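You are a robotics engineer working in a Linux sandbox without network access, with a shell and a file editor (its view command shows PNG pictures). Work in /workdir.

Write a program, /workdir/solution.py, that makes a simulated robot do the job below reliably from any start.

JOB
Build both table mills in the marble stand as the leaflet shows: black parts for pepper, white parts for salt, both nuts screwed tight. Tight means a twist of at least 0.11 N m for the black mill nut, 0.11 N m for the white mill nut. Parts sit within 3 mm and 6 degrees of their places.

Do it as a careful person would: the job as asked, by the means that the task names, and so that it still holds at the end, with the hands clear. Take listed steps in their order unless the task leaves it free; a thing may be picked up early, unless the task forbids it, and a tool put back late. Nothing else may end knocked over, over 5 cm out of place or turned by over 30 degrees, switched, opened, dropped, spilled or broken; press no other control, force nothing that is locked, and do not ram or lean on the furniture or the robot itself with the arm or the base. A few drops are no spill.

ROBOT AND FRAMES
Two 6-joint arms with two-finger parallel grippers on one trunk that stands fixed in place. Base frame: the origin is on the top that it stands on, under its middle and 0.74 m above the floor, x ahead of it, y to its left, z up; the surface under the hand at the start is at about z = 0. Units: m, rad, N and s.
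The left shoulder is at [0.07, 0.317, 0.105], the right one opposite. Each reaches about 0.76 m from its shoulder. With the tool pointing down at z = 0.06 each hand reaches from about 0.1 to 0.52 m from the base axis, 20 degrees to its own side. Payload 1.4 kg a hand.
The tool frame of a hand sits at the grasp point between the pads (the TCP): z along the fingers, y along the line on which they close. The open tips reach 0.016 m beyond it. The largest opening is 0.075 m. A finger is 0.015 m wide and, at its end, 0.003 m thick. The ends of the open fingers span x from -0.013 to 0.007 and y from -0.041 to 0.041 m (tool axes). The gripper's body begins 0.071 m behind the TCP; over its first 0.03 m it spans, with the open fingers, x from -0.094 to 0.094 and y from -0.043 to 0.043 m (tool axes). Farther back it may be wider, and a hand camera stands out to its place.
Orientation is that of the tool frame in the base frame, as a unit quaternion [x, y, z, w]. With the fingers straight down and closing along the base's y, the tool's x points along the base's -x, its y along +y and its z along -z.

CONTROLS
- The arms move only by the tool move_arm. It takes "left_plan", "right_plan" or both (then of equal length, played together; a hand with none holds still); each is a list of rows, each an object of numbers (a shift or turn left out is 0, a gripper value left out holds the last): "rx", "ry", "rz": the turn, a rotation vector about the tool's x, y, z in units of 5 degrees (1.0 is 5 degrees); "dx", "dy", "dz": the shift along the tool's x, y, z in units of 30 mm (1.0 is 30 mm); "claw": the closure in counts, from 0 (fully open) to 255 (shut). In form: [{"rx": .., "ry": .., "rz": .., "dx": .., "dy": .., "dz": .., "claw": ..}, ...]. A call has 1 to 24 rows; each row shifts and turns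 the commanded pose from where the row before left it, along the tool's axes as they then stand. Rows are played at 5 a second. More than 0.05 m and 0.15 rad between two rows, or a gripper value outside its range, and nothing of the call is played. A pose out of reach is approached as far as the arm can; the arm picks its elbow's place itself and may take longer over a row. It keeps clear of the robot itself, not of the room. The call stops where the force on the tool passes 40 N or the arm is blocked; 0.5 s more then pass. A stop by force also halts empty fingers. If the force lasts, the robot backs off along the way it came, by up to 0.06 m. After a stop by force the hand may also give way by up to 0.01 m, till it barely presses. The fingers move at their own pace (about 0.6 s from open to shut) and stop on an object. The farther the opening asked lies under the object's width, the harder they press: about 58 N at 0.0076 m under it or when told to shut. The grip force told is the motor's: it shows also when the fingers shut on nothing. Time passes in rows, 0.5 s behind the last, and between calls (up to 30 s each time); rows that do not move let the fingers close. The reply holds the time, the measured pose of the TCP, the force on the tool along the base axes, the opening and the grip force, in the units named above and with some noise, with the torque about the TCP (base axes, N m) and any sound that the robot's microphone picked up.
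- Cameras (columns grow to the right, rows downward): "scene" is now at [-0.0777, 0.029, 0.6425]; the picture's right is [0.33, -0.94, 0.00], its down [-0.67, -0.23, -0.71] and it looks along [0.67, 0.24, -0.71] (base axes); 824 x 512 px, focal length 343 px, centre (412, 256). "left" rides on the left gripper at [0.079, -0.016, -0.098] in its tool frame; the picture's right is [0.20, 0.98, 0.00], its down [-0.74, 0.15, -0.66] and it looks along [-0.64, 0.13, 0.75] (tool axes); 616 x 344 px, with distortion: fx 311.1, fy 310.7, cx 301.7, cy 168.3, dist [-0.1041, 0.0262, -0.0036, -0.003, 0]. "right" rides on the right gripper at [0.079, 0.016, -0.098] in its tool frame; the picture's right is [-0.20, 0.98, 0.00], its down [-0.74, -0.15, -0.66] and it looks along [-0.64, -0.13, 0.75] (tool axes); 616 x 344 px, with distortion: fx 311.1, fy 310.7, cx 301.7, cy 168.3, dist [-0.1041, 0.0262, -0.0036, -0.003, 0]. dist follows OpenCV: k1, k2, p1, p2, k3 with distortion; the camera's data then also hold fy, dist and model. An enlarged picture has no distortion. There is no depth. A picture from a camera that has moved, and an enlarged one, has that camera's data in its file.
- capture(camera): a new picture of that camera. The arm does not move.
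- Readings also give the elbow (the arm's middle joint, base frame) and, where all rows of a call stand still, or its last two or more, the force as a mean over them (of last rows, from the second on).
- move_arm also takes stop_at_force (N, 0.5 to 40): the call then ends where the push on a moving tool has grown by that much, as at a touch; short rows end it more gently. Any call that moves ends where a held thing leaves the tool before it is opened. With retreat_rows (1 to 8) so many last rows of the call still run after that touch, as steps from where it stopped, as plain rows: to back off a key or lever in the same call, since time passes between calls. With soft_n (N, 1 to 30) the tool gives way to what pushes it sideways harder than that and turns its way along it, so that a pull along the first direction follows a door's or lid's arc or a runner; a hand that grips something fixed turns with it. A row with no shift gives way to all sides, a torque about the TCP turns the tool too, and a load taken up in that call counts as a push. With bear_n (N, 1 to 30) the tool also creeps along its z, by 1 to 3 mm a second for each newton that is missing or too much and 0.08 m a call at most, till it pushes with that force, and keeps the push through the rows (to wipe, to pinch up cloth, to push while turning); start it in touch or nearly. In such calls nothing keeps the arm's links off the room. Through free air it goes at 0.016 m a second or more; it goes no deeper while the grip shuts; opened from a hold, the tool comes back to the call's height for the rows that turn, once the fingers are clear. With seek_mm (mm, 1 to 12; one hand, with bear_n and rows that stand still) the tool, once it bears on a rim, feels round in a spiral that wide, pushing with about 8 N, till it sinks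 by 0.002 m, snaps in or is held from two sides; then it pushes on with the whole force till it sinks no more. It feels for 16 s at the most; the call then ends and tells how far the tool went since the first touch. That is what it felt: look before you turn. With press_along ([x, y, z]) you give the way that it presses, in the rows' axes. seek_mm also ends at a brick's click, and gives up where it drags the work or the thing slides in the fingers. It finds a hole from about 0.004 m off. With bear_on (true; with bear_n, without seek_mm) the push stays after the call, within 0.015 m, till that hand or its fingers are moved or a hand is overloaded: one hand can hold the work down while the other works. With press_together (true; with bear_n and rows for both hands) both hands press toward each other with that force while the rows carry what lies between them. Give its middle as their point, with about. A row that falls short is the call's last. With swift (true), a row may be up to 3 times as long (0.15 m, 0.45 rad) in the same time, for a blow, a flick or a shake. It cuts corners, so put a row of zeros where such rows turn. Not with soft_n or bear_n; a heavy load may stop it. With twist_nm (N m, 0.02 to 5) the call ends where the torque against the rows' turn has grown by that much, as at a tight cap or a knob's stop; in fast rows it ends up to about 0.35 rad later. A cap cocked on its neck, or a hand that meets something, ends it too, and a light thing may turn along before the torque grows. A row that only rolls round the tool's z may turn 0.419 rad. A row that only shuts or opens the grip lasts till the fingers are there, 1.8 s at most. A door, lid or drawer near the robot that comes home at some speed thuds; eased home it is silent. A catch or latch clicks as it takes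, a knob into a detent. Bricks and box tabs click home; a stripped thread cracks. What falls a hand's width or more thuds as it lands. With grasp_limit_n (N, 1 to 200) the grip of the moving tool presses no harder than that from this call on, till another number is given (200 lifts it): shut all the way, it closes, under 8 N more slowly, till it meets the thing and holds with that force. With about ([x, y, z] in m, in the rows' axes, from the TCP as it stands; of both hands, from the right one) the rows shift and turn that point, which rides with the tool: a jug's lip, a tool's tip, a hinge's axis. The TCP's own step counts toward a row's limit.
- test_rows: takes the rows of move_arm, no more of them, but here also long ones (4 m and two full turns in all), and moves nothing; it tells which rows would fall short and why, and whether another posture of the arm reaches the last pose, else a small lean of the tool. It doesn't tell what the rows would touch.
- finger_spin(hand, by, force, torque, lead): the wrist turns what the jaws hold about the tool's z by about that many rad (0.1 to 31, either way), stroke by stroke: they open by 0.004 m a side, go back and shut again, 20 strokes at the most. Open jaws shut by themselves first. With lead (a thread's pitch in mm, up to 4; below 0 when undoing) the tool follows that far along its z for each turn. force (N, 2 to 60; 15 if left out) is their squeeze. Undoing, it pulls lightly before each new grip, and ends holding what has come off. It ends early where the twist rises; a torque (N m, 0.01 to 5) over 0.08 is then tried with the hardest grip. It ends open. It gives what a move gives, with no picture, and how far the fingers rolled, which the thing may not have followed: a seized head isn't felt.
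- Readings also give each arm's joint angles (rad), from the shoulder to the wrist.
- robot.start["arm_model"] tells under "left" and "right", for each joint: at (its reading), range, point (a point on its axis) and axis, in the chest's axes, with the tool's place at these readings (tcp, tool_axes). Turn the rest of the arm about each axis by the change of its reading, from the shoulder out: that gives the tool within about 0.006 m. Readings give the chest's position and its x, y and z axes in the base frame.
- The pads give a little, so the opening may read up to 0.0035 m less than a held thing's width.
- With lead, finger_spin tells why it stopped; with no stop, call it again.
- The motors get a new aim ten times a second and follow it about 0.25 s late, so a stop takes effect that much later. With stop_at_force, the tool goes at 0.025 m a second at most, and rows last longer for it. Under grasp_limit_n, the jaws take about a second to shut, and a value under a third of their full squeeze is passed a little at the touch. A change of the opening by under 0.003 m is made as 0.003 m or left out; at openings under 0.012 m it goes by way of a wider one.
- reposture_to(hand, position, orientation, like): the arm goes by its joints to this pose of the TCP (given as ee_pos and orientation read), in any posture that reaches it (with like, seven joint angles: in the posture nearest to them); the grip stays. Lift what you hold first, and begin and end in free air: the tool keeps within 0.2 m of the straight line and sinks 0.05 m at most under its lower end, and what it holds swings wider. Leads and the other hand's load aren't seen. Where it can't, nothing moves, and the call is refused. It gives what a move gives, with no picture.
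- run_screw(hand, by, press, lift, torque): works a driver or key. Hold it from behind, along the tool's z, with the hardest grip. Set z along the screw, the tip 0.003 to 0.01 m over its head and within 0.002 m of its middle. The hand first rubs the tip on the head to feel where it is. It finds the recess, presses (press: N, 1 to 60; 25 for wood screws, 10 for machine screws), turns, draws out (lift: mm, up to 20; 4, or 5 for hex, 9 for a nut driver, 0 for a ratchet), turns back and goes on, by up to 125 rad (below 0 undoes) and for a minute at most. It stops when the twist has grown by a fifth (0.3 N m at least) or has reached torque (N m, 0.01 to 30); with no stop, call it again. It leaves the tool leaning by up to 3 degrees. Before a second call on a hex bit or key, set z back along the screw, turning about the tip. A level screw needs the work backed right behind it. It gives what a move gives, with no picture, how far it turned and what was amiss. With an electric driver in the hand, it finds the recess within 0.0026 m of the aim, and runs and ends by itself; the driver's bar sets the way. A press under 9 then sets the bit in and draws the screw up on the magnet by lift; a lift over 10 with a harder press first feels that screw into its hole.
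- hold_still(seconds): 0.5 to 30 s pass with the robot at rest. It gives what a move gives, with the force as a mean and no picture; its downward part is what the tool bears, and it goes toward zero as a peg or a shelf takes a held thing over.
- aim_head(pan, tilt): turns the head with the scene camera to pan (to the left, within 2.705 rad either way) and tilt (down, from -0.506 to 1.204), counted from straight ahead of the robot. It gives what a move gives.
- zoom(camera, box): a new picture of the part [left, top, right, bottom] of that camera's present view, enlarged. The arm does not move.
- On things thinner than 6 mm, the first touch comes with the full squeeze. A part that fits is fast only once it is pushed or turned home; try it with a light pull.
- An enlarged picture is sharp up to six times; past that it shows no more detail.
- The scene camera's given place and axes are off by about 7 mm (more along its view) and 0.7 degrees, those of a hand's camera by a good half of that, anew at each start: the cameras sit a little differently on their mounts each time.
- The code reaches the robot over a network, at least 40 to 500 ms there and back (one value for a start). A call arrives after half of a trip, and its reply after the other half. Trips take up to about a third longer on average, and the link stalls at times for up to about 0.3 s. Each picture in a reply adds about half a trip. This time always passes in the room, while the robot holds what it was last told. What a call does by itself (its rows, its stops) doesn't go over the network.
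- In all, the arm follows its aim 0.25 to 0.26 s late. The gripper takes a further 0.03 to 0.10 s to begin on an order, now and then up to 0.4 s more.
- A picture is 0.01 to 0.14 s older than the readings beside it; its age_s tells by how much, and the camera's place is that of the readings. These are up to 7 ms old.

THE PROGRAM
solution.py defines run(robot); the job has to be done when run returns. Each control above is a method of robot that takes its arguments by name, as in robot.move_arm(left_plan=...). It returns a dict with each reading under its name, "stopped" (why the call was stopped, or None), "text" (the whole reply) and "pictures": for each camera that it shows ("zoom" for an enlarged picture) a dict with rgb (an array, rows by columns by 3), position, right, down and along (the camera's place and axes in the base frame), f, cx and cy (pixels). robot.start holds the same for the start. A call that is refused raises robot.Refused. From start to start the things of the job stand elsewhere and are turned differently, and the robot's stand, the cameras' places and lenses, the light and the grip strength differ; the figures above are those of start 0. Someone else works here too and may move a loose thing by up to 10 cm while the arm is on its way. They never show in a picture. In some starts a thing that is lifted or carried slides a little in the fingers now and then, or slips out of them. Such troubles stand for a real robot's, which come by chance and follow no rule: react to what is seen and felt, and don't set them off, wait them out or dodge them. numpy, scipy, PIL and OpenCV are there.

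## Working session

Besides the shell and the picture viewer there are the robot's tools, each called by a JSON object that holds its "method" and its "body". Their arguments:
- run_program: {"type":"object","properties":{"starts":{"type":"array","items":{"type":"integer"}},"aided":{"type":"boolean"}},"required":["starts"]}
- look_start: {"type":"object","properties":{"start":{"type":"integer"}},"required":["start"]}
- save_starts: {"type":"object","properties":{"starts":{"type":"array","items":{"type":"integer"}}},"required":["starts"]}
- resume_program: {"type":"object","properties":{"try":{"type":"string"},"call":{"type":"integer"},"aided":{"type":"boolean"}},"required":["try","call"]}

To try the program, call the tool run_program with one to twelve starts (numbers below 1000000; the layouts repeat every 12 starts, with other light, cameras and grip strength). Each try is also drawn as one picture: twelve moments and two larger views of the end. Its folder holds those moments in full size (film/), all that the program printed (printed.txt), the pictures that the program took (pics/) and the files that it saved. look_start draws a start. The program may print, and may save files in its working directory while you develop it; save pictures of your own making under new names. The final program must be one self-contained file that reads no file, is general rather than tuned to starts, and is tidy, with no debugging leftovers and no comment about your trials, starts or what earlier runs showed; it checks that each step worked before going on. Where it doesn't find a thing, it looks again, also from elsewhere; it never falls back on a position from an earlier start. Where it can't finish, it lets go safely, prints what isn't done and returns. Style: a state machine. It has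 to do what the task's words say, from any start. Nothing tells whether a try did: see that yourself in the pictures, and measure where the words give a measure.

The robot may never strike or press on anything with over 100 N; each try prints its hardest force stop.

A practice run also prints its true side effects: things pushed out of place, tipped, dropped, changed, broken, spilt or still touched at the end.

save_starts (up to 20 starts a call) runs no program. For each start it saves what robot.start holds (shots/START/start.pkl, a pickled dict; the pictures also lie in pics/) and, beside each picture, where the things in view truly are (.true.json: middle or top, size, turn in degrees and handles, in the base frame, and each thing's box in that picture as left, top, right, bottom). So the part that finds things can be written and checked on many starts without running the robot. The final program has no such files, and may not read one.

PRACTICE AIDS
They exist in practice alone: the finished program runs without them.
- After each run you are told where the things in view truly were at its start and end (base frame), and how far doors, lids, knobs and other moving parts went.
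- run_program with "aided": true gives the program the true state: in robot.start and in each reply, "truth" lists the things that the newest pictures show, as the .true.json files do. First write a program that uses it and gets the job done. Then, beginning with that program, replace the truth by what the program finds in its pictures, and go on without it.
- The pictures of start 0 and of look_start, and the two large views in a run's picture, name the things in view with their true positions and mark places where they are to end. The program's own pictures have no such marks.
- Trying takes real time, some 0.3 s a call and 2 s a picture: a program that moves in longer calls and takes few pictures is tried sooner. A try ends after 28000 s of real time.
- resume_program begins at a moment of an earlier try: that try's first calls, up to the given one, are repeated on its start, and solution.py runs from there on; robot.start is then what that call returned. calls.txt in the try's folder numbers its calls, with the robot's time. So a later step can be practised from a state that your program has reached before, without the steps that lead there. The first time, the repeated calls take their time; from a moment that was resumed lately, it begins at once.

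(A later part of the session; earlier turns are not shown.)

```bash
cd /workdir/dev; cat p6_plan.py p7_scout.py
```

```text
# ---------------------------------------------------------------------------------- planning

PARK = vec(0.0, -0.5, 1.1, 0.97, 0.0, 0.0)      # out of the head camera's sight of the table
TURNS = np.arange(-np.pi, np.pi, np.pi / 18)


def filling(shape):
    """Small balls (x, y, z, radius) just under a part's skin."""
    return np.array([(*point, 3) for r, low, high in shape.drums
                     for z in np.linspace(low + 3, high - 3, int((high - low) / 25) + 2)
                     for point in circle(0, 0, z, r - 3)[:40:5 if r > 7 else 40]]) * MM


class Planner:
    """Judges an arm's postures against solids, and finds ways among them."""

    MARGIN = 0.012

    def __init__(self, arm, solids, opening, chance):
        self.arm, self.chain, self.solids, self.chance = arm, arm.chain, solids, chance
        self.carried = self.chain.hand_balls(opening)
        self.carried[:, 3] += np.minimum(0.06 * norm(self.carried[:, :3] - TIPS), 0.01)
        if arm.load:
            load = filling(arm.load.shape)
            self.carried = np.vstack([self.carried, np.c_[arm.grip.point(load[:, :3]), load[:, 3]]])

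    def room(self, q):
        """For each posture, the least gap to a solid or to the arm itself, and the lowest point's height."""
        centres, radii = self.chain.balls(q, self.carried)
        hand, shoulder = slice(len(self.carried) + 2), centres[..., -1:, :]
        off, upper_arm = centres[..., hand, :] - shoulder, unit(centres[..., -2:-1, :] - shoulder)
        along = np.clip(np.sum(off * upper_arm, axis=-1), 0, Chain.UPPER)
        own = np.minimum(norm(off) - 0.045, norm(off - along[..., None] * upper_arm) - 0.03) - radii[hand]
        gaps = np.minimum(clearance(self.solids, centres[..., :-2, :], radii[:-2]), own.min(axis=-1))
        return gaps, (centres[..., 2] - radii).min(axis=-1)

    def judge(self, p, R, floor=0.0):
        """Takes rows of tool poses. Gives their postures and, by row, the least slack and room."""
        q, slack = self.chain.solve(p, np.broadcast_to(R, p.shape + (3,)))
        slack = slack.min(axis=1)
        room = np.full(len(p), -1.0)
        if (slack > 0.04).any():
            gaps, lowest = self.room(q[slack > 0.04])
            room[slack > 0.04] = np.where(lowest.min(axis=1) > floor - 0.004, gaps.min(axis=1), -1.0)
        return q, slack, room

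    @staticmethod
    def discomfort(slack, room):
        return 3 * np.maximum(0.25 - slack, 0) + np.maximum(vec(0.03, 0.012, 0.002) - room[:, None], 0) @ vec(12, 70, 300)

    def hiding(self, postures, points, eye):
        """For each posture, the share of these points that the arm hides from the eye."""
        centres, radii = self.chain.balls(postures, self.carried)
        return np.array([Balls.cover(row, radii, points, eye).mean() for row in centres])

    def near(self, q):
        """Postures above and behind this one."""
        p, R = self.chain.links(q)[:2]
        shifts = np.array([way * length for way in (UP, -R[:, 2]) for length in (0.03, 0.07, 0.12)])
        moved, slack = self.chain.solve(p + shifts, np.broadcast_to(R, (len(shifts), 3, 3)))
        raised = [q + vec(0, -back, fold, 0, 0, 0) for back in (0.2, 0.45, 0.8) for fold in (0.0, 0.6 * back)]
        return list(moved[slack > 0]) + raised + [vec(q[0], -0.3, 1.3, 1.2, 0, 0)]

    def passable(self, a, b, ends, margin):
        """Whether the even move from a to b keeps the margin; near the `ends` of the way, less will do."""
        count = int(max(norm(self.chain.links(a)[0] - self.chain.links(b)[0]) / 0.01, np.abs(b - a).max() / 0.03)) + 2
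        q = np.linspace(a, b, count)
        p, _, (*_, wrist), _ = self.chain.links(q)
        out = np.sum((wrist - self.chain.base)[:, :2] * np.c_[np.cos(q[:, 0]), np.sin(q[:, 0])], axis=1)
        needed = np.min([gap - 0.002 + 0.25 * norm(p - place) for place, gap in ends], axis=0)
        return out.min() > 0.04 and np.all(np.minimum(*self.room(q)) > np.minimum(needed, margin))

    def route(self, goal):
        """The shortest free way from the arm's posture to this one, over a growing set of stops."""
        stops = [self.arm.posture, goal]
        ends = [(self.chain.links(q)[0], min(gaps[0] for gaps in self.room(q[None]))) for q in stops]
        stops += [np.clip(q, Chain.LOW + 0.05, Chain.HIGH - 0.05) for end in stops for q in self.near(end)]
        for margin in self.MARGIN * vec(1.5, 1.0, 0.7, 0.4):
            q = np.array(stops)
            q = q[(np.minimum(*self.room(q)) > margin / 2) | (np.arange(len(q)) < 2)]
            p = self.chain.links(q)[0]
            lengths, free = cdist(p, p) + 0.1 * cdist(q, q) + 0.03, set()
            while (before := shortest_path(lengths, indices=1, return_predecessors=True)[1])[0] >= 0:
                way = [0]
                while way[-1] != 1:
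                    way.append(before[way[-1]])
                for i, j in zip(way, way[1:]):
                    if (i, j) not in free and not self.passable(q[i], q[j], ends, margin):
                        lengths[i, j] = lengths[j, i] = 0.0
                        break
                    free.add((i, j))
                else:
                    return q[way]
            more = q[self.chance.integers(len(q), size=16)] + self.chance.normal(0, 0.25, (16, 6))
            stops += list(np.clip(more, Chain.LOW + 0.05, Chain.HIGH - 0.05))
        raise Trouble(f"there is no free way for the {self.arm.name} arm")

    def vantage(self, points, screens, leans, partner, shunned):
        """A posture from which the hand's camera sees these points well, or None.

        It looks across, and keeps clear of, the sight of an eye at `partner`, and stays away from the `shunned` places.
        """
        camera = self.arm.camera
        yaw, lean, distance = grid(TURNS + self.chance.uniform(0, 0.17), leans, (0.21, 0.25, 0.3, 0.36, 0.44))
        R = pointing(yaw, lean)
        sight = R @ camera.sight
        eyes = points.mean(axis=0) - distance[:, None] * sight
        q, slack, room = self.judge((eyes - R @ camera.place)[:, None], R[:, None], floor=0.03)
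        good = (room > 0.02) & (slack > 0.1)
        if not good.any():
            return None
        q, across = q[good, 0], unit((points.mean(axis=0) - partner) * vec(1, 1, 0))
        hidden = [np.any([shape.hides(pose, eyes[good], point) for shape, pose in screens], axis=0) for point in points]
        cost = 4 * np.mean(hidden, axis=0) + 3 * self.hiding(q, points, partner) + 2 * (sight[good] @ across) ** 2
        cost += 2.5 * distance[good] + 10 * (0.04 - room[good]) + np.maximum(0.3 - slack[good], 0)
        cost += sum(2 * np.exp(-(norm(eyes[good] - eye) / 0.08) ** 2) for eye in shunned)
        return q[np.argmin(cost)]


class Crew:
    """The arms and the head camera, with what they know of the table."""

    def __init__(self, robot):
        self.link = Link(robot)
        self.left, self.right = self.arms = Arm(self.link, "left", 1), Arm(self.link, "right", -1)
        self.world, self.head, self.chance = World(), None, np.random.default_rng(0)

    def planner(self, arm, opening=None, without=()):
        other = self.right if arm is self.left else self.left
        return Planner(arm, self.world.solids(without) + [other.body()], arm.opening if opening is None else opening, self.chance)

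    def travel(self, arm, posture):
        arm.sweep(self.planner(arm).route(posture))
        goal = Pose(*arm.chain.links(posture)[:2])
        if norm(arm.pose.p - goal.p) > 0.03:
            raise Trouble(f"the {arm.name} arm did not get to where it was sent")
        arm.check_load()

    def park(self, arm):
        if np.abs(arm.posture - PARK).max() > 0.15:
            self.travel(arm, PARK)

    def wake(self):
        """Raises both hands straight off the table, parks them and trues all cameras."""
        for arm in self.arms:
            tips, yaw = arm.pose.point(TIPS), arm.posture[0]
            arm.slide(tips_at(tips + 0.03 * UP, pointing(yaw, 0.15)))
            arm.slide(tips_at(at_height(tips, 0.22) - 0.02 * level(yaw), pointing(yaw, 0.55)))
            arm.camera.true_up()
            arm.sweep([arm.posture, PARK])
            arm.camera.true_up()
        self.head = HeadCamera(self.link)

# ---------------------------------------------------------------------------------- looking about

def steep(points, eye):
    return unit(eye - points)[..., 2] > 0.67


class Scout:
    """Keeps the world up to date."""

    def __init__(self, crew):
        self.crew, self.world = crew, crew.world
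        self.first_tones = self.last_glance = self.blind = self.lost_at = None
        self.mistaken = []      # Things that a close look did not bear out

    def credible(self, thing):
        return not any(thing.kind == other.kind and norm(thing.middle - other.middle) < 0.015 for other in self.mistaken)

    def survey(self):
        """Looks over the whole table with the head camera."""
        world, head = self.world, self.crew.head
        top = TopView(head, 3)
        arms = [arm.body(0.85) for arm in self.crew.arms]
        world.room = world.room or find_room(top)
        find_stand(top, world, arms)
        survey = Survey(head, top, world, arms, 0.01, self.credible)
        world.board = find_board(top, head, survey.hidden) or world.board
        screens = survey.screens + [(thing.shape, thing.pose) for thing in world.loose if thing.kind == "jar"]
        kept = [thing for thing in world.loose if thing.hidden(screens, top.eye)]
        wanted = less(world.wanted(), kept + [arm.load for arm in self.crew.arms if arm.load])
        found = survey.run(wanted)
        if self.first_tones is None:
            self.first_tones = top.tones()
        elif less(wanted, found):
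            survey.run_on_changes(wanted, self.first_tones)
        same = {new: old for new in found for old in world.loose if old.tries and norm(new.middle - old.middle) < 0.012}
        world.loose = [same.get(thing, thing) for thing in found] + [thing for thing in kept if not thing.among(found)]
        world.clutter = survey.clutter(kept)
        cells = np.stack(grid(np.arange(0, 0.7, 0.015), np.arange(-0.5, 0.8, 0.015), [0.008]), axis=1)
        cells = cells[world.within_reach(cells) & (clearance(world.furniture() + [world.MAST], cells[:, None], 0.0) > 0.004)]
        odd = (clearance(world.clutter, cells[:, None], 0.0) < 0) & (top.sample(np.float32(survey.other_job), top.project(cells)) < 0.5)
        self.blind = cells[odd | ~survey.covers(cells)]
        self.last_glance = self.glance()

    def glance(self):
        arms = [arm.body(1.2) for arm in self.crew.arms]
        return TopView(self.crew.head, 1), arms, list(self.world.loose)

    def unchanged(self):
        """Whether a glance shows the table as it was, but for what the arms did since."""
        (before, arms_before, things), (now, arms, _) = self.last_glance, self.glance()
        taken = [(thing.shape, thing.pose) for thing in things if thing not in self.world.loose]
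        mills = [(drum(36, 165), Pose(mill.well)) for mill in self.world.mills]
        expected = now.shadow(arms_before + arms + taken + mills + self.world.room, 14)
        changed = opened(np.abs(now.foreign - before.foreign) > 0.5, disc(3)) & ~expected
        self.last_glance = now, arms, list(self.world.loose)
        return not changed.any()

    def outlook(self, arm, worth):
        """The posture from which a hand's camera looks steeply down on the most of the blind cells, and their worth."""
        planner = self.crew.planner(arm, WIDEST)
        q = self.crew.chance.uniform((-1.9, -0.8, 0.7, 0.5, -1.1, -1.95), (1.9, 1.1, 2.2, 1.45, 1.1, 1.95), (6000, 6))
        p, R = arm.chain.links(q)[:2]
        eyes = p + R @ arm.camera.place
        fit = ((R @ arm.camera.sight)[:, 2] < -0.7) & (eyes[:, 2] > 0.2) & (eyes[:, 2] < 0.45)
        fit[fit] = np.minimum(*planner.room(q[fit])) > 0.03
        q, p, R, eyes = q[fit], p[fit], R[fit], eyes[fit]
        framed = arm.camera.frames((self.blind - p[:, None]) @ R) & steep(self.blind, eyes[:, None])
        views = []
        for i in np.argsort(-(framed @ worth))[:30]:
            cells = self.blind[framed[i]]
            hidden = np.any([shape.hides(pose, cells, eyes[i]) for shape, pose in self.world.furniture()], axis=0)
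            views.append((worth[framed[i]] @ ~hidden, q[i], arm))
        return max(views, key=lambda view: view[0])

    def search(self):
        """Looks with a hand's camera at what no camera has seen yet, first near where a part was lost; tells whether any such is left."""
        crew, world = self.crew, self.world
        if not len(self.blind):
            return False
        worth = np.exp(-(norm(self.blind - world.stand.p) / 0.45) ** 2)
        worth += 10 * np.exp(-(norm((self.blind - self.lost_at)[:, :2]) / 0.12) ** 2) if self.lost_at is not None else 0
        gain, posture, arm = max((self.outlook(arm, worth) for arm in crew.arms), key=lambda view: view[0])
        if gain < 0.8:
            return False
        arm.open(WIDEST)
        crew.travel(arm, posture)
        screens = crew.left.screens(arm.camera) + crew.right.screens(arm.camera)
        camera = arm.camera.with_bearings(world.landmarks(), screens)
        top, rough = TopView(camera, 2), camera.error is ORIGIN
        screens = [(shape, camera.error.inverse() * pose) for shape, pose in screens]
        survey = Survey(camera, top, world, screens, 0.06 if rough else 0.025, self.credible)
        survey.known = world.loose
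        for thing in survey.run(less(world.wanted(), world.loose)):
            thing.rough = rough
            world.loose.append(thing)
            world.clutter = [(shape, pose) for shape, pose in world.clutter if shape.gap(pose, thing.middle) > 0.005]
        looked_at = arm.camera.frames(arm.pose.local(self.blind)) & (crew.chance.random(len(self.blind)) < 0.5)
        self.blind = self.blind[~(steep(self.blind, top.eye) & (survey.covers(self.blind) | looked_at))]
        return True
```

```bash
cd /workdir/dev; cat p8_pick.py
```

```text
# ---------------------------------------------------------------------------------- picking and putting down

HOLDS = {"jar": 0.076, "spring": 0.011, "ring": 0.012, "cone": 0.009, "crown": 0.025, "nut": 0.005}  # fingertips' height
TOPPLES = {"jar": 0.25, "spring": 0.55, "ring": 0.8, "cone": 0.5, "crown": 0.65, "nut": 0.8}   # tilts that it rights itself from
GRIP_FORCE = 30
# Heights of a part's underside over the well's floor: where it may catch on its way in, each with the
# play that it has there; and where it is let go.
GATES = {"jar": [(0.014, 1.2 * MM)], "spring": [(0.148, 1.5 * MM), (0.140, 0.7 * MM)],
         "ring": [(0.148, 4 * MM), (0.102, 0.95 * MM)], "cone": [(0.148, 1.5 * MM), (0.140, 0.6 * MM)],
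         "crown": [(0.148, 4 * MM), (0.103, 1.2 * MM), (0.096, 0.7 * MM)], "nut": [(0.149, 1.2 * MM)]}
HOVERS = {kind: gates[0][0] + 0.025 for kind, gates in GATES.items()}
RELEASES = {"jar": 0.0, "spring": 0.112, "ring": 0.096, "cone": 0.120, "crown": 0.090, "nut": 0.146}


class Gone(Trouble):
    """A part is not where it was thought to be."""


def table_leans(kind, hold):
    """The leans at which the hand can stand a part on the table that it holds at this height of it."""
    return np.arange(-0.5, 0.62 + 7.5 * (hold if kind == "jar" else SHAPES[kind].height / 2), 0.05)


def holds_on(thing):
    """The stretches of a part's height where the fingertips may take it; a fallen jar has its body and its shaft."""
    height = thing.shape.height
    if thing.lying:
        return [(0.03, 0.078), (0.122, 0.138)] if thing.kind == "jar" else [(height / 2,) * 2]
    return [(HOLDS[thing.kind] if thing.upright else height - HOLDS["nut" if height < 0.03 else thing.kind],) * 2]


def borne_out(fit, least):
    """Whether a close look shows the part. A spring's outline is faint, but its coils are full of detail."""
    if fit.shape is SHAPES["spring"]:
        return fit.score > least - 0.1 and fit.detail().mean() > (0.4 if fit.score > 0.65 else 0.8)
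    return fit.score > least


class Grasp:
    """How an arm is to get at a part: with the tool at `pose` to grip it, or to push it from there by `stroke`.

    The hand takes its first look from `back` behind that pose.
    """

    def __init__(self, arm, thing, pose, opening, back, stroke=None):
        self.arm, self.thing, self.pose, self.opening, self.back, self.stroke = arm, thing, pose, opening, back, stroke

    def goal(self):
        """The tool's pose in the arm's readings, going by where this arm last saw the part."""
        return self.thing.sightings.get(self.arm, self.thing.pose) * self.thing.pose.inverse() * self.pose

    def allowed(self, margin=0.0):
        """Whether the robot would make this grasp's moves, even if the part lay off by the margin."""
        self.arm.open(self.opening)
        goal = self.goal()
        shifts = [-goal.axis * self.back * t for t in (1, 0.5, 0)] + [level(angle) * margin for angle in TURNS[::6]]
        shifts += [UP * 0.03] if self.stroke is None else [self.stroke / 2, self.stroke]
        return self.arm.reaches([goal.shifted(shift) for shift in shifts])


class Picker:
    """Takes parts off the table and puts them down again."""

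    STROKE = 0.055  # of a push

    def __init__(self, crew):
        self.crew, self.world = crew, crew.world

    def explore(self, rate, low, high, count):
        """Rates random points of a box, then more around the cheapest; gives the best free ones that differ in the tool's axes.

        `rate` takes an array for each of the box's sides, and gives arrays: cost, whether free, the tool's axes, and more.
        """
        points = self.crew.chance.uniform(low, high, (count, len(low)))
        ratings = rate(*points.T)
        for spread in (0.05, 0.02):
            seeds = points[np.argsort(ratings[0])[:25]].repeat(12, axis=0)
            more = np.clip(self.crew.chance.normal(seeds, spread * np.subtract(high, low)), low, high)
            points, ratings = np.vstack([points, more]), [np.concatenate(pair) for pair in zip(ratings, rate(*more.T))]
        cost, free, R, *rest = ratings
        free, chosen = np.nonzero(free)[0], []
        while len(free) and len(chosen) < 30:
            best = free[np.argmin(cost[free])]
            chosen.append([values[best] for values in (cost, R, *rest)])
            free = free[norm((R[free] - R[best]).reshape(-1, 9)) > 0.2]
        return chosen

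    def leans_over(self, mill, kind, leans):
        """Which of these leans let the left hand bring a part over its mill, with its camera looking on from the side."""
        steps = np.arange(0.1, 0.71, 0.05)
        R = pointing(*grid(TURNS, steps))
        tips = mill.well + UP * (HOLDS[kind] + HOVERS[kind])
        slack = self.crew.left.chain.solve(tips - R @ TIPS, R)[1].reshape(len(TURNS), -1)
        return np.interp(leans, steps, (slack > 0.15).sum(axis=0), left=0, right=0) >= (7 if kind == "nut" else 3)

    def planner_for(self, arm, thing, opening):
        floor = thing.middle[2] - thing.rest_height
        return self.crew.planner(arm, opening, without=(thing, BOARD if floor > 0.005 else None, STAND if floor > 0.02 else None)), floor

    @staticmethod
    def unseen(arm, thing, p, R, solids):
        """For each pose of the tool, the share of the part that is hidden from the hand's camera."""
        eyes = p + R @ arm.camera.place
        solids = [(shape, pose) for shape, pose in solids if shape.gap(pose, thing.middle[None])[0] < 0.2]
        return np.mean([np.any([np.zeros(len(eyes))] + [shape.hides(pose, eyes, point) for shape, pose in solids], axis=0)
                        for point in thing.middle + circle(0, 0, 0.003, thing.shape.radius + 0.003)[:40:10]], axis=0)

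    def grasps(self, arm, thing, mill, holds, cramped):
        """This arm's best free grasps, as (cost, Grasp); each fits the part in or serves toward that.

        For a `cramped` place, the fingers open less, the hand may lean any way and it comes nearer for its first look.
        """
        shape, kind, axis = thing.shape, thing.kind, thing.pose.axis
        width, tall = shape.width_at(holds[0]), kind == "jar" and thing.upright
        opening, back = min(width + (0.012 if cramped else 0.02), WIDEST), 0.055 if cramped and not tall else 0.08
        planner, floor = self.planner_for(arm, thing, opening)
        by_shaft, screens = bool(width < shape.radius), planner.solids
        planner.solids = screens + [(JAR_BODY, thing.pose)] * by_shaft

        def rate(yaw, lean, side, hold):
            R = pointing(bearing(axis) + np.pi * (yaw > 0) if thing.lying else yaw, lean, side)
            depth = np.clip((shape.radius - 0.001 - 0.008 * np.abs(np.sin(lean))) / np.cos(lean), 0, 0.012) * thing.lying
            tips = thing.pose.p + axis * hold[:, None] + R[..., 2] * depth[:, None]
            if thing.upright:
                cost = np.abs(lean - 0.35) + 1.5 * ~(self.leans_over(mill, kind, lean) & (arm is self.crew.left))
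            else:
                up = -np.einsum("nij,i->nj", R, axis)
                wanted = np.arctan2(up[:, 0], up[:, 2])[:, None] + np.pi * np.arange(1 + shape.reversible)
                cost = vec(*(3 * np.abs(wrap(row[:, None] - table_leans(kind, height))).min() for row, height in zip(wanted, hold)))
                cost += 0.6 * (thing.lying & shape.reversible & (lean < 0)) + by_shaft
            lower_tip = tips[:, 2] - floor - opening / 2 * np.abs(np.sin(side))
            p = tips + UP * np.maximum(0.003 * cramped - lower_tip, 0)[:, None] - R @ TIPS
            ways = [p - R[..., 2] * back * t for t in np.linspace(0, 1, 5)] + [p + UP * 0.03]
            q, slack, room = planner.judge(np.stack(ways, axis=1), R[:, None], floor)
            cost += planner.discomfort(slack, room) + 0.25 * np.abs(q[:, 0, 5]) + 3 * np.abs(side) + 0.5 * cramped
            cost += sum(1.5 * np.exp(-norm((R - other).reshape(-1, 9)) ** 2) for other in thing.shunned)
            free = room > -0.003
            cost[free] += 2 * sum(self.unseen(arm, thing, ways[k][free], R[free], screens) for k in (0, 4))
            return cost, free, R, p

        least = 0.5 if tall else -0.8 if cramped else 0.1 if thing.upright else -0.5
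        most, tilt = (0.8, 0.5 * (not tall)) if cramped else (0.65, 0.0)
        found = self.explore(rate, (-np.pi, least, -tilt, holds[0]), (np.pi, most, tilt, holds[1]), 2400 if cramped else 400)
        return [(cost, Grasp(arm, thing, Pose(p, R), opening, back)) for cost, R, p in found]

    def push_offs(self, arm, thing):
        """This arm's best pushes with shut fingers that get a part more into the open, as (cost, Grasp)."""
        planner, floor = self.planner_for(arm, thing, 0.0)
        ways, body = np.array([level(angle) for angle in TURNS[::2]]), thing.pose.point(filling(thing.shape)[:, :3])
        path = body + (ways[:, None] * np.linspace(0, self.STROKE, 6)[:, None])[:, :, None]
        space = clearance(planner.solids, path, 0.003, most=0.06)
        centre = thing.pose.on_axis(min(thing.shape.height / 2, 0.045))
        awkward = np.abs(norm(centre + ways * self.STROKE * vec(0, 1)[:, None, None] - arm.chain.base) - 0.33)
        useful = (space.min(axis=1) > min(space[0, 0], 0.002) - 0.001) & (space[:, -1] > min(space[0, 0] + 0.008, 0.05))
        useful &= awkward[1] < np.maximum(awkward[0] - 0.01, 0.17)

        def rate(number, yaw, lean, side, gap, aside):
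            number = number.astype(int) % len(ways)
            way, R = ways[number], pointing(yaw, lean, side)
            gap = gap + ((centre - body) @ way.T).max(axis=0)
            p = at_height(centre, floor + 0.006) - way * gap[:, None] + np.cross(UP, way) * aside[:, None] * thing.shape.radius - R @ TIPS
            stations = [p - R[..., 2] * back for back in (0.06, 0.04, 0.02)] + [p + way * self.STROKE * t for t in (0, 0.3, 0.7, 1)]
            q, slack, room = planner.judge(np.stack(stations, axis=1), R[:, None], floor)
            on_part = clearance([(thing.shape, thing.pose)], *planner.chain.balls(q[:, :4], planner.carried)).min(axis=1)
            free = (room > -0.003) & (on_part > 0) & useful[number]
            cost = planner.discomfort(slack, room) - 40 * space[number, -1] + 10 * awkward[1, number] + 2 * np.abs(aside) + 10 * ~free
            cost[free] += 4 * self.unseen(arm, thing, stations[0][free], R[free], planner.solids)
            return cost, free, R, p, way

        found = self.explore(rate, (0, -np.pi, -0.65, -0.45, 0.011, -0.4), (len(ways), np.pi, 0.65, 0.45, 0.023, 0.4), 4000)
        return [(cost, Grasp(arm, thing, Pose(p, R), 0.03, 0.06, way * self.STROKE)) for cost, R, p, way in found]

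    def choose(self, things, mill):
        """The grasp of one of these parts that promises the least trouble; if none is free, a push; else None."""
        pairs = list(itertools.product(self.crew.arms, things))
        for offers in ((self.grasps(arm, thing, mill, holds, cramped)
                        for arm, thing in pairs for holds in holds_on(thing) for cramped in (False, True)),
                       (self.push_offs(arm, thing) for arm, thing in pairs)):
            offers = sorted(itertools.chain(*offers), key=lambda offer: offer[0] + offer[1].thing.tries - offer[1].thing.score)
            for margin, (_, grasp) in itertools.product((0.007, 0.002), offers[:50]):
                if grasp.allowed(margin):
                    return grasp
        return None

    def shove(self, grasp):
        """Pushes a part out of a place where no grasp gets at it."""
        arm, thing = grasp.arm, grasp.thing
        if not self.find(grasp):
            return
        start = grasp.goal()
        arm.open(0.0)
        arm.settle(start.shifted(-start.axis * 0.03), 0.002)
        if not arm.slide(start, step=0.005, stop_at_force=12):
            arm.slide(start.shifted(grasp.stroke), step=0.004, stop_at_force=12)
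        arm.slide(arm.pose.shifted(-arm.pose.axis * 0.06), step=0.01)
        self.world.replace(thing, Thing(thing.kind, thing.colour, thing.pose.shifted(0.7 * grasp.stroke)))

    def look(self, arm, shape, guess, spread, tilt, others=()):
        view = arm.camera.look(guess.point(shape.corners), 1.5 * spread + 0.003)
        return Fit(view, shape, guess, spread, tilt, screens=arm.fingers() + list(others)).run()

    def recognise(self, arm, thing):
        """Finds the part from where the hand waits; it may be of a like kind, or lie otherwise than was thought."""
        doubt, wire = 0.024 if thing.rough else 0.013, thing.kind == "spring"
        view = arm.camera.look(thing.pose.point(thing.shape.corners), 3 * doubt)
        first = Fit(view, thing.shape, thing.pose, lopsided(thing.middle - view.eye, doubt / 2, doubt), 0.07, arm.fingers()).run(4)
        view = arm.camera.look(first.pose.point(thing.shape.corners), 0.012 + thing.shape.radius / 2)
        middle = first.pose.on_axis(thing.shape.height / 2)
        screens = arm.fingers() + [(shape, pose.shifted(middle - thing.middle)) for shape, pose in self.world.furniture()]
        kinds = next(kinds for kinds in Spot.KINDS.values() if thing.kind in kinds)
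        fits = [(thing.kind, Fit(view, thing.shape, first.pose, 0.003, 0.04, screens).run())]
        large, spread = thing.shape.radius > 0.02, lopsided(middle - view.eye, 0.005, 0.004)
        for lying in (False, True):
            if fits[0][1].score > (0.65 if large else 0.8) and lying and not thing.lying and not wire:
                break
            for kind in [thing.kind] if lying or large else kinds:
                for axis, height in stances(kind, lying):
                    point = view.on_plane(view.project(middle), middle[2] - thing.rest_height + height)
                    guess = Pose.along(point - axis * SHAPES[kind].height / 2, axis)
                    fits.append((kind, Fit(view, SHAPES[kind], guess, spread, vec(0.07, 0.07, 0.2), screens).run(3 if wire else 1)))
        merits = np.array([fit.evidence + 0.04 * (abs(fit.pose.axis @ thing.pose.axis) > 0.9) for _, fit in fits])
        if wire:    # the right pose of a spring is the one that takes in all its coils
            covered = np.array([fit.detail().sum() for _, fit in fits])
            merits += covered / (covered.max() + 1)
        self.fits = [fits[i] for i in np.argsort(-merits)]
        kind, fit = fits[np.argmax(merits)]
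        if fit.share < (0.3 if kind == "jar" else 0.45) or not borne_out(fit, 0.55):
            raise Gone(f"the {thing} is not where it was seen")
        return Thing(kind, colour_of(fit), fit.pose, fit.score)

    def find(self, grasp):
        """Looks at the part from just behind the grasp; tells whether that is still good. If not, notes what was seen."""
        arm, thing = grasp.arm, grasp.thing
        thing.tries += 0.3
        thing.shunned.append(grasp.pose.R)
        arm.open(grasp.opening)
        goal = grasp.goal()
        self.crew.travel(arm, arm.chain.solve(goal.p - goal.axis * grasp.back, goal.R)[0])
        seen = self.recognise(arm, thing)
        axis = seen.pose.axis * (-1 if seen.shape.reversible and seen.pose.axis @ thing.pose.axis < 0 else 1)
        off = seen.middle - thing.middle
        if str(seen) == str(thing) and angle_between(axis, thing.pose.axis) < 0.4 and norm(off) < (0.015 if thing.rough else 0.028):
            thing.sightings[arm] = thing.pose.turned(turn_onto(thing.pose.axis, axis), thing.middle).shifted(off)
            return grasp.allowed()
        if seen.among(other for other in self.world.loose if other is not thing and other.colour == seen.colour):
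            raise Gone(f"the {thing} was mistaken for the {seen}")
        self.world.replace(thing, seen)
        return False

    def pick(self, grasp):
        """Goes to the part and takes it; tells whether it did."""
        arm, thing = grasp.arm, grasp.thing
        if not self.find(grasp):
            return False
        thing.opening = grasp.opening
        self.close_in(arm, thing, thing.sightings.pop(arm), grasp.pose.inverse() * thing.pose)
        self.world.loose.remove(thing)
        arm.slide(arm.pose.shifted(UP * 0.03), step=0.008)
        arm.check_load()
        arm.review_grip()
        return True

    def close_in(self, arm, thing, pose, grip, screens=()):
        """Steers the open hand, by its camera, until the part lies in it as `grip` says, and shuts it."""
        for back in (0.035, 0.012, 0.0, 0.0, 0.0):
            goal = pose * grip.inverse()
            touched = arm.slide(goal.shifted(-goal.axis * back), step=0.008 if back else 0.004, stop_at_force=None if back > 0.02 else 12)
            fit = self.look(arm, thing.shape, pose, 0.005 if back > 0.02 else 0.003, 0.02, screens)
            if not borne_out(fit, 0.45):
                raise Trouble(f"the {thing} was lost from sight")
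            pose = fit.pose
            miss = norm(arm.pose.local(pose.on_axis(thing.shape.height / 2)) - grip.on_axis(thing.shape.height / 2))
            if not back and miss < (0.003 if touched else 0.0013):
                break
        if miss > 0.005:
            raise Trouble(f"the fingers did not get round the {thing}")
        arm.take(thing, pose, GRIP_FORCE)

    def resting_place(self, arm):
        """The tool's pose that stands the held part, as upright as it can, on a free spot that suits the left hand."""
        thing, world = arm.load, self.world
        shape, grip = thing.shape, arm.grip
        spots = np.stack(grid(np.arange(0.16, 0.5, 0.02), np.arange(-0.16, 0.6, 0.02), [0.012]), axis=1)
        reach = norm((spots - self.crew.left.chain.base)[:, :2])
        space = clearance(world.solids(), spots[:, None], shape.radius, most=0.07)
        merit = space - 0.2 * np.abs(reach - 0.33) - 0.05 * norm(spots - arm.pose.p)
        merit[(space < 0.02) | (reach < 0.2) | (reach > 0.5) | (norm(spots - arm.chain.base) > 0.58)] = -1
        order = np.argsort(-merit)[:60:3]
        leans = table_leans(thing.kind, grip.local(TIPS)[2])
        heights = pointing(0.0, leans)[:, 2] @ grip.axis
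        leans = leans[np.argsort(-(np.abs(heights) if shape.reversible else heights))[:4]]
        number, yaw, lean = grid(order, TURNS[::2], leans)
        R = pointing(yaw, lean)
        axis = R @ grip.axis
        tilt = np.arccos(np.abs(axis[:, 2]) if shape.reversible else axis[:, 2])
        outward = np.sum(unit(axis * vec(1, 1, 0)) * unit(spots[number] - self.crew.left.chain.base), axis=1)
        cost = 4 * tilt - 20 * merit[number] + np.where(tilt > TOPPLES[thing.kind], 3 - outward, 0)
        p = spots[number] - R @ grip.on_axis(shape.height / 2)
        p[:, 2] = -(grip.point(shape.corners) @ R[:, 2].T).min(axis=0)
        ways = np.stack([p, p + UP * 0.025, p - R[..., 2] * 0.06], axis=1)
        planner = self.crew.planner(arm, thing.opening)
        q, slack, room = planner.judge(ways, R[:, None])
        best = np.argmin(cost + planner.discomfort(slack, room) + 0.25 * np.abs(q[:, 0, 5]))
        if room[best] < 0:
            raise Trouble(f"there is no free spot for the {thing}")
        return Pose(p[best], R[best])

    def put_down(self, arm):
        """Stands the held part on the table; if it has turned in the fingers on the way, chooses its place anew."""
        thing = arm.load
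        for _ in range(2):
            goal, grip = self.resting_place(arm), arm.grip
            self.crew.travel(arm, arm.chain.solve(goal.p + UP * 0.025, goal.R)[0])
            arm.review_grip()
            if angle_between(grip.axis, arm.grip.axis) < 0.1:
                break
        arm.settle(goal.shifted(UP * 0.014), 0.002)
        arm.slide(goal.shifted(-UP * 0.016), step=0.002, stop_at_force=6)
        thing.pose = arm.pose * arm.grip
        arm.let_go()
        arm.slide(arm.pose.shifted(-arm.pose.axis * 0.06), step=0.01)
        self.world.replace(None, thing)
```

```bash
cd /workdir/dev; cat p9_job.py; cat dbg.py
```

```text
# ---------------------------------------------------------------------------------- the job

class Job:
    """The state machine: each state is a method that does its work and returns the next state."""

    MOST_TROUBLES = 16      # on one step

    def __init__(self, robot):
        self.crew = Crew(robot)
        self.world = self.crew.world
        self.scout, self.picker, self.fitter = Scout(self.crew), Picker(self.crew), Fitter(self.crew)
        self.mill = self.grasp = self.gauge = None      # what is being worked on, and how
        self.troubles = 0

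    def run(self):
        state = self.wake
        while state and self.troubles <= self.MOST_TROUBLES:
            try:
                state = state()
            except Trouble as trouble:
                print(f"{state.__name__}: {trouble}")
                self.troubles += 1
                state = self.recover
        if state:
            self.give_up()

    def wake(self):
        self.crew.wake()
        return self.survey

    def survey(self):
        for arm in self.crew.arms:
            if not arm.load:
                self.crew.park(arm)
        self.scout.survey()
        return self.deliver if any(arm.load for arm in self.crew.arms) else self.choose

    def choose(self):
        """Takes the leaflet's steps in their order, each for both mills."""
        for arm in self.crew.arms:
            self.crew.park(arm)
        if not self.scout.unchanged():
            return self.survey
        mills = sorted(self.world.mills, key=lambda mill: -mill.well[1])
        for self.mill in mills:
            if not self.mill.checked:
                return self.check
            if not self.mill.needs() and not self.mill.tight:
                return self.screw
        if not self.world.wanted():
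            return self.inspect
        most = max(len(mill.needs()) for mill in mills)
        for self.mill in (mill for mill in mills if len(mill.needs()) == most):
            things = [thing for thing in self.world.loose if (thing.kind, thing.colour) == self.mill.needs()[0]]
            if things:
                self.grasp, self.scout.lost_at = self.picker.choose(things, self.mill), things[0].middle
                if self.grasp is None:
                    self.world.loose = [thing for thing in self.world.loose if thing not in things]
                    raise Trouble(f"neither hand can get at the {things[0]}")
                return self.pick
        return self.search

    def search(self):
        while not any(str(thing) == "{1} {0}".format(*self.mill.needs()[0]) for thing in self.world.loose):
            if not self.scout.search():
                self.scout.mistaken.clear()
                self.troubles += 3
                raise Trouble("a {1} {0} is nowhere to be seen".format(*self.mill.needs()[0]))
        return self.choose

    def pick(self):
        thing = self.grasp.thing
        self.scout.lost_at = thing.middle
        try:
            if self.grasp.stroke is not None:
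                self.troubles += 1
                self.picker.shove(self.grasp)
                return self.survey
            if self.picker.pick(self.grasp):
                return self.deliver
        except Gone:
            self.world.loose.remove(thing)
            self.scout.mistaken.append(thing)
            raise
        self.troubles += 1
        return self.choose

    def deliver(self):
        """Fits the part in; or, if this hand cannot do so as it holds it, stands it up for the left hand."""
        arm = next(arm for arm in self.crew.arms if arm.load)
        thing = arm.load
        berth = self.fitter.berth(self.mill, thing.kind, arm.grip) if arm is self.crew.left and thing.tries < 2 else None
        if berth is None:
            self.picker.put_down(arm)
            return self.survey
        thing.tries += 1
        self.gauge = self.fitter.approach(self.mill, thing.kind, berth)
        return self.fit_in

    def fit_in(self):
        self.fitter.fit_in(self.gauge)
        return self.check

    def check(self):
        """Looks whether the part that went into the mill last sits right."""
        mill, kind = self.mill, self.mill.parts[-1]
        self.gauge = self.gauge or self.fitter.approach(mill, kind, self.fitter.hover(mill, kind, HOLDS[kind]))
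        try:
            if not self.fitter.seated(self.gauge):
                return self.regrip
        except Gone:
            mill.remove()
            raise
        print(f"the {kind} of the {mill} is in place")
        mill.checked, self.gauge, self.troubles = True, None, 0
        self.crew.park(self.crew.right)
        return self.screw if kind == "nut" else self.choose

    def regrip(self):
        """Takes hold of a part that sits wrongly on its mill, to fit it in again."""
        gauge, arm = self.gauge, self.crew.left
        print(f"the {gauge.kind} of the {self.mill} does not sit right")
        self.troubles += 2
        pose = gauge.frame * gauge.place
        grip = tips_at(pose.on_axis(HOLDS[gauge.kind]), arm.pose.R).inverse() * pose
        self.picker.close_in(arm, Thing(gauge.kind, self.mill.colour, pose), pose, grip, [(gauge.base, gauge.frame)])
        self.mill.remove()
        self.fitter.lift(gauge, 0.007)
        return self.fit_in

    def screw(self):
        self.fitter.screw(self.mill)
        print(f"the nut of the {self.mill} is tight")
        self.troubles = 0
        return self.choose

    def inspect(self):
        for mill in self.world.mills:
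            view = self.crew.head.look(mill.well + mill.shape.corners, 0.02)
            fit = Fit(view, mill.shape, Pose(mill.well), 0.005, 0.05, screens=[(STAND, self.world.stand)]).run()
            if fit.score < 0.4 or angle_between(fit.pose.axis, UP) > 0.1:
                print(f"not done: the {mill} does not seem to stand straight in its well")
        print("both mills are built")

    def free_hand(self, arm):
        """Draws a hand out of where it was working; a part that it lost over a mill may have fallen into place."""
        tips = arm.pose.point(TIPS)
        over = next((mill for mill in self.world.mills if mill.well is not None and norm((tips - mill.well)[:2]) < 0.03), None)
        if arm.load and not (arm.holding() and (arm.load.kind, arm.load.colour) in self.mill.needs()):
            if over is self.mill and (arm.load.kind, arm.load.colour) in over.needs():
                over.add(arm.load.kind)
            arm.let_go()
        if arm.load and over:
            rise = over.well[2] + HOVERS[arm.load.kind] - (arm.pose * arm.grip).p[2]
            arm.slide(arm.pose.shifted(UP * max(rise, 0.0)), step=0.006)
        elif not arm.load and (over or tips[2] < 0.1):
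            arm.slide(arm.pose.shifted(-arm.pose.axis * 0.05), step=0.008)

    def recover(self):
        self.gauge = None
        for arm in self.crew.arms:
            self.free_hand(arm)
        return self.survey

    def give_up(self):
        for arm in self.crew.arms:
            for step in (self.free_hand, self.picker.put_down, self.crew.park):
                try:
                    if arm.load or step != self.picker.put_down:
                        step(arm)
                except Trouble as trouble:
                    print(trouble)
        for mill in self.world.mills:
            if not mill.tight:
                lacking = ", ".join(kind for kind, _ in mill.needs())
                print(f"not done: the {mill} lacks its {lacking}" if lacking else f"not done: the nut of the {mill} is not tight")


def run(robot):
    Job(robot).run()
"""dev hooks: prints states, fits and truth; saves overlays."""
import time, pickle, numpy as np, cv2, mill, traceback, os
from mill import *
np.set_printoptions(precision=1,suppress=True,linewidth=190)
import builtins
LOGF=open('log.txt','w')
def print(*a,**k): builtins.print(*a,**k,file=LOGF,flush=True)
mill.print=print
REF=[]; T={}; LINK=[None]; NC=[0]; PIC=[0]; OPT=dict(overlay=True,pkl=False,verbose=True)
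NAME={'peppercorn jar':('jar','black'),'rock salt jar':('jar','white')}
def kc(o):
    n=o['name'].split()
    if o['name'] in NAME: return NAME[o['name']]
    if n[-1] in STEPS and 'thumb' not in n: return n[-1],'steel' if n[-1] in STEEL else n[0]
_call=Link.call
def call(self,control,**a):
    LINK[0]=self; NC[0]+=1
    if NC[0]>OPT.get('cap',1e9): raise RuntimeError('cap')
    r=_call(self,control,**a)
    if control in('zoom','capture'):
        T['last']=r.get('truth')
        if 'all' in T: T['all'].update({(o['name'],tuple(np.round(o['centre'],2))):o for o in r.get('truth') or []})
    elif control!='test_rows' and any(w in r.get('text','') for w in('reach','meet','thud','crack','click')):
        print('   !',NC[0],[l for l in r['text'].split('\n') if any(w in l for w in('reach','meet','thud','crack','click'))])
    if control=='move_arm' and r.get('stopped') and OPT['verbose']:
        h='left' if 'left_plan' in a else 'right'
        print('      stop',NC[0],r['stopped'][11:].replace('(left hand)','')[:34],np.array(r[h+'_wrist_force']))
    return r
Link.call=call
def now(): return f"[{NC[0]} t{LINK[0].readings.get('time',0):.0f} cpu{time.process_time():.0f}]" if LINK[0] else '[]'
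def draw(view,fits,txt):
    if not OPT['overlay']: return
    im=(255*(view.rgb[:,:,::-1]/255.)**(1/1.4)).astype(np.uint8).copy()
    for k,f in enumerate(fits):
        if f is None: continue
        for u in view.project(f.edges(f.pose)[0]):
            x,y=int(round(u[0])),int(round(u[1]))
            if 0<=x<im.shape[1]-1 and 0<=y<im.shape[0]-1: im[y:y+2,x:x+2]=[(0,255,0),(255,0,255),(0,255,255)][k%3]
    cv2.putText(im,f'{NC[0]} {txt}',(4,14),0,.5,(255,255,0)); os.makedirs('ov',exist_ok=True); cv2.imwrite(f'ov/{NC[0]:04d}_{PIC[0]}.jpg',im,[cv2.IMWRITE_JPEG_QUALITY,88]); PIC[0]+=1
    if OPT['pkl']: pickle.dump(dict(rgb=view.rgb.astype(np.uint8),eye=view.eye,axes=view.axes,f=view.f,centre=view.centre,truth=T.get('last'),poses=[f and (f.guess.p,f.guess.R,f.pose.p,f.pose.R) for f in fits],txt=txt),open(f'ov/{NC[0]:04d}_{PIC[0]-1}.pkl','wb'))
def wrap_method(cls,name):
    def deco(f):
        old=getattr(cls,name)
        def new(self,*a,**k): return f(old,self,*a,**k)
        new.__name__=name; setattr(cls,name,new)
    return deco
for st in 'wake survey choose search pick deliver fit_in check regrip screw inspect recover give_up'.split():
    @wrap_method(Job,st)
    def _(old,self,st=st):
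        if st not in('choose','fit_in','check'): print(now(),st.upper(),*( [(g:=self.grasp).arm.name,g.thing,g.thing.middle*1000,'lying' if g.thing.lying else '' if g.thing.upright else 'upside', 'lean',round(np.arcsin(-g.pose.R[2,0]),2),'side',round(np.arcsin(g.pose.R[2,1]),2),'open',round(g.opening,3),'hold',round(g.thing.pose.local(g.pose.point(TIPS))[2],3)] if st=='pick' else []))
        r=old(self)
        if st in('survey','search'):
            w=self.world
            print('    stand',w.stand.p[:2]*1000,np.degrees(bearing(w.stand.R[:,0])).round(),'lack',less(w.wanted(),w.loose),'clutter',len(w.clutter),' '.join(f"{t.kind[:2]}{t.colour[0]}{t.score:.2f}{'' if t.upright else 'L' if t.lying else 'U'}" for t in w.loose))
        return r
def true_rel(g):
    L=T.get('last')
    if not L: return None
    jars=[o for o in L if kc(o)==('jar',g.mill.colour)]
    parts=[o for o in L if kc(o) and kc(o)[0]==g.kind]
    if g.kind=='jar':
        st=[o for o in L if o['name']=='marble mill stand']
        if not st or not jars: return None
        S=Pose(at_height(st[0]['centre'],0),rot(UP*np.radians(st[0]['yaw'])))
        W=min((S.point(w*vec(1,s,1)) for w in WELLS for s in(1,-1)),key=lambda w:norm(w-g.mill.well))
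        return np.r_[(np.array(jars[0]['centre'])-W-UP*.074)*1000,jars[0]['tilt']]
    if not jars or not parts: return None
    j=np.array(jars[0]['centre']); o=min(parts,key=lambda o:norm(np.array(o['centre'])-j-UP*.08))
    return np.r_[(np.array(o['centre'])-j+UP*(.074-g.part.height/2))*1000,o['tilt'],jars[0]['tilt']]
@wrap_method(Gauge,'find_mill')
def _(old,self,camera,expected):
    r=old(self,camera,expected)
    if r is None: print('      no mill in',camera.name,NC[0])
    return r
def log(self,camera,base,part):
    hand=self.__dict__.pop('hand',None)
    if base: draw(base.view,[base,part and (part if part.view is base.view else None)] if hand is None else [base,part,hand],f'{camera.name} {self.kind} {base.score:.2f} {part.score if part else 0:.2f}')
    self.txt=getattr(self,'txt','')
    if base and part:
        p=base.pose.inverse()*part.pose
        self.txt+=f' {camera.name[0]}{p.on_axis(self.part.height/2)*1000-UP*self.part.height*500}{base.score:.2f}/{part.score:.2f}'
        if hand: self.txt+=f' h{hand.score:.2f}{(base.pose.local(part.guess.on_axis(self.part.height/2))-UP*self.part.height/2)*1000}'
    elif base: self.txt+=f' {camera.name[0]} nopart'
    t=true_rel(self)
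    if t is not None: self.tr=t
Gauge.log=log
@wrap_method(Gauge,'read')
def _(old,self,resting=None):
    self.txt=''; self.tr=None; e=self.expected() if resting is None else None
    p=old(self,resting)
    if e: self.txt+=f' e{e.on_axis(self.part.height/2)*1000-UP*self.part.height*500}'
    if OPT['verbose']: print('     ',NC[0],'G',p.on_axis(self.part.height/2)*1000-UP*self.part.height*500,f'{np.degrees(angle_between(p.axis,UP)):.1f}','true',self.tr,self.txt)
    return p
@wrap_method(Picker,'recognise')
def _(old,self,arm,thing):
    try: return old(self,arm,thing)
    finally:
        F=self.fits
        draw(F[0][1].view,[F[0][1]],f'recog {F[0][0]} {F[0][1].score:.2f}')
        print('    recog',NC[0],' '.join(f"{k}{f.pose.axis[2]:+.1f}:{f.score:.2f}/{f.evidence:.2f}" for k,f in F[:4]),'pale',round(F[0][1].paleness(),2),'det',round(F[0][1].detail().mean(),2),'off',(F[0][1].pose.on_axis(F[0][1].shape.height/2)-thing.middle)*1000)
@wrap_method(Picker,'look')
def _(old,self,arm,shape,guess,*a,**k):
    f=old(self,arm,shape,guess,*a,**k); draw(f.view,[f],f'look {f.score:.2f}')
    if OPT['verbose']: print('      look',NC[0],f'{f.score:.2f} d{f.detail().mean():.1f}',arm.pose.local(f.pose.p)*1000)
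    return f
@wrap_method(Arm,'review_grip')
def _(old,self,*a):
    g=self.grip; f=old(self,*a)
    if f: draw(f.view,[f],f'grip {f.score:.2f}')
    if OPT['verbose'] and (not a or not f or norm(g.p-self.grip.p)>.0015): print('      grip',NC[0],g.p*1000,'->',self.grip.p*1000,self.grip.axis,'w',self.opening,f and round(f.score,2))
    return f
def relyaw():
    L=T.get('last') or []; N=[o for o in L if kc(o) and kc(o)[0]=='nut' and o['centre'][2]>.1]
    return [(o['name'][0],(o['yaw']-j['yaw'])%360,j['yaw']) for o in N for j in L if kc(j)==('jar',kc(o)[1])]
Fitter.report=lambda self,h,firm,stopped: print('    stroke',NC[0],round(h*1000,2),round(firm),stopped,round(getattr(self,'turned',0),2),self.arm.reading('wrist_force'),self.arm.reading('wrist_torque').tolist(),relyaw())
@wrap_method(Scout,'search')
def _(old,self):
    n=len(self.blind); t=time.process_time(); r=old(self); print('    search',NC[0],r,n,'->',len(self.blind),[str(t) for t in self.world.loose[-2:]],round(time.process_time()-t,1)); return r
# ---- snapshots for resume
@wrap_method(Job,'choose')
def _(old,self):
    L=self.crew.link; r,L.robot=L.robot,None; rd=L.readings; L.readings={k:v for k,v in rd.items() if k not in('pictures','arm_model')}
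    g,self.scout.last_glance=self.scout.last_glance,None
    os.makedirs('snap',exist_ok=True)
    ft,self.scout.first_tones=self.scout.first_tones,None
    if not os.path.exists('snap/first.npy') and ft is not None: np.save('snap/first.npy',ft.astype(np.float16))
    if OPT.get('snap') and 'wake' not in self.__dict__: pickle.dump(self,open(f'snap/{NC[0]}.pkl','wb'))
    L.robot=r; L.readings=rd; self.scout.last_glance=g; self.scout.first_tones=ft
    return old(self)
def resume(robot,run,n,state='choose'):
    import glob
    job=pickle.load(open(glob.glob(f'/workdir/runs/{run}*/snap/{n}.pkl')[0],'rb')); job.crew.link.robot=robot; NC[0]=n; LINK[0]=job.crew.link
    F=glob.glob(f'/workdir/runs/{run}*/snap/first.npy'); job.scout.first_tones=np.load(F[0]).astype(np.float32) if F else None
    job.scout.unchanged=lambda: (job.scout.__dict__.pop('unchanged'),setattr(job.scout,'last_glance',job.scout.glance()),True)[2]
    job.wake=getattr(job,state); Job.run(job)
@wrap_method(Aim,'note')
def _(old,self,spot,play,passed):
    old(self,spot,play,passed); print('      peck',NC[0],'ok' if passed else 'MISS',spot[:2]*1000,'play',round(play*1000,2),'next',self.best(play)[:2]*1000)
@wrap_method(Picker,'shove')
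def _(old,self,thing):
    print('    shove',thing.thing,thing.stroke*1000); return old(self,thing)
@wrap_method(Arm,'reaches')
def _(old,self,poses):
    r=old(self,poses)
    if not r: REF.append(self.name[0])
    elif REF: print('    refused',NC[0],''.join(REF)); REF.clear()
    return r
@wrap_method(Fitter,'watch')
def _(old,self,gauge):
    old(self,gauge)
    if len(gauge.vantages)!=1: print('    watch',NC[0],[c.name for c in gauge.cameras],len(gauge.vantages))
@wrap_method(HandCamera,'with_bearings')
def _(old,self,*a):
    c=old(self,*a); print('    bearings',NC[0],self.name,np.degrees(rotvec_of(c.error.R))); return c


# ---- fault injection: OPT['drop']={kind:probability}; drops the load somewhere along the carry
RNG=np.random.default_rng(); DROPS={}
@wrap_method(Arm,'sweep')
def _(old,self,postures):
    t=self.load
    if t is None or RNG.random()>=OPT.get('drop',{}).get(t.kind,0) or DROPS.get(t.kind,0)>=OPT.get('most',{}).get(t.kind,2) or (OPT.get('only_to_mill') and not T.get('to_mill')): return old(self,postures)
    DROPS[t.kind]=DROPS.get(t.kind,0)+1
    rows=[]; self.play=lambda r: rows.extend(r); old(self,postures); del self.play
    n=max(1,int(len(rows)*RNG.uniform(*OPT.get('share',(.1,1.0))))); rows=rows[:n]
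    k=max(0,n-3); rows[k]=dict(rows[k],**self.claw_row(min(self.opening+.012,.075)))
    try: self.play(rows)
    except Trouble: pass
    print('  INJECT',NC[0],t,'row',n,'at',self.pose.p*1000); self.link.call('hold_still',seconds=1.0); self.play([self.claw_row(0)])
    raise Trouble('injected: the held thing left the tool')
@wrap_method(Fitter,'approach')
def _(old,self,*a):
    T['to_mill']=True
    try: return old(self,*a)
    finally: T['to_mill']=False
@wrap_method(Survey,'run_on_changes')
def _(old,self,*a):
    n=len(self.things); old(self,*a); print('    changes',NC[0],[(str(t),round(float(t.score),2),t.middle*1000,t.pose.axis) for t in self.things[n:]])
@wrap_method(Scout,'survey')
def _(old,self):
    T['all']={}; old(self)
    odd=[o for o in T['all'].values() if kc(o) and o['centre'][2]<.08 and not any((t.kind,t.colour)==kc(o) and norm(t.middle-o['centre'])<.02 and abs(np.degrees(np.arccos(np.clip(t.pose.axis[2],-1,1)))-o['tilt'])%180<30 for t in self.world.loose)]
    if odd: print('    UNMATCHED',[(o['name'],np.array(o['centre'])*1000,o['tilt']) for o in odd])
    T.pop('all')

@wrap_method(Job,'pick')
def _(old,self):
    if self.grasp.thing.kind==OPT.get('until'): raise RuntimeError('until')
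    return old(self)
```

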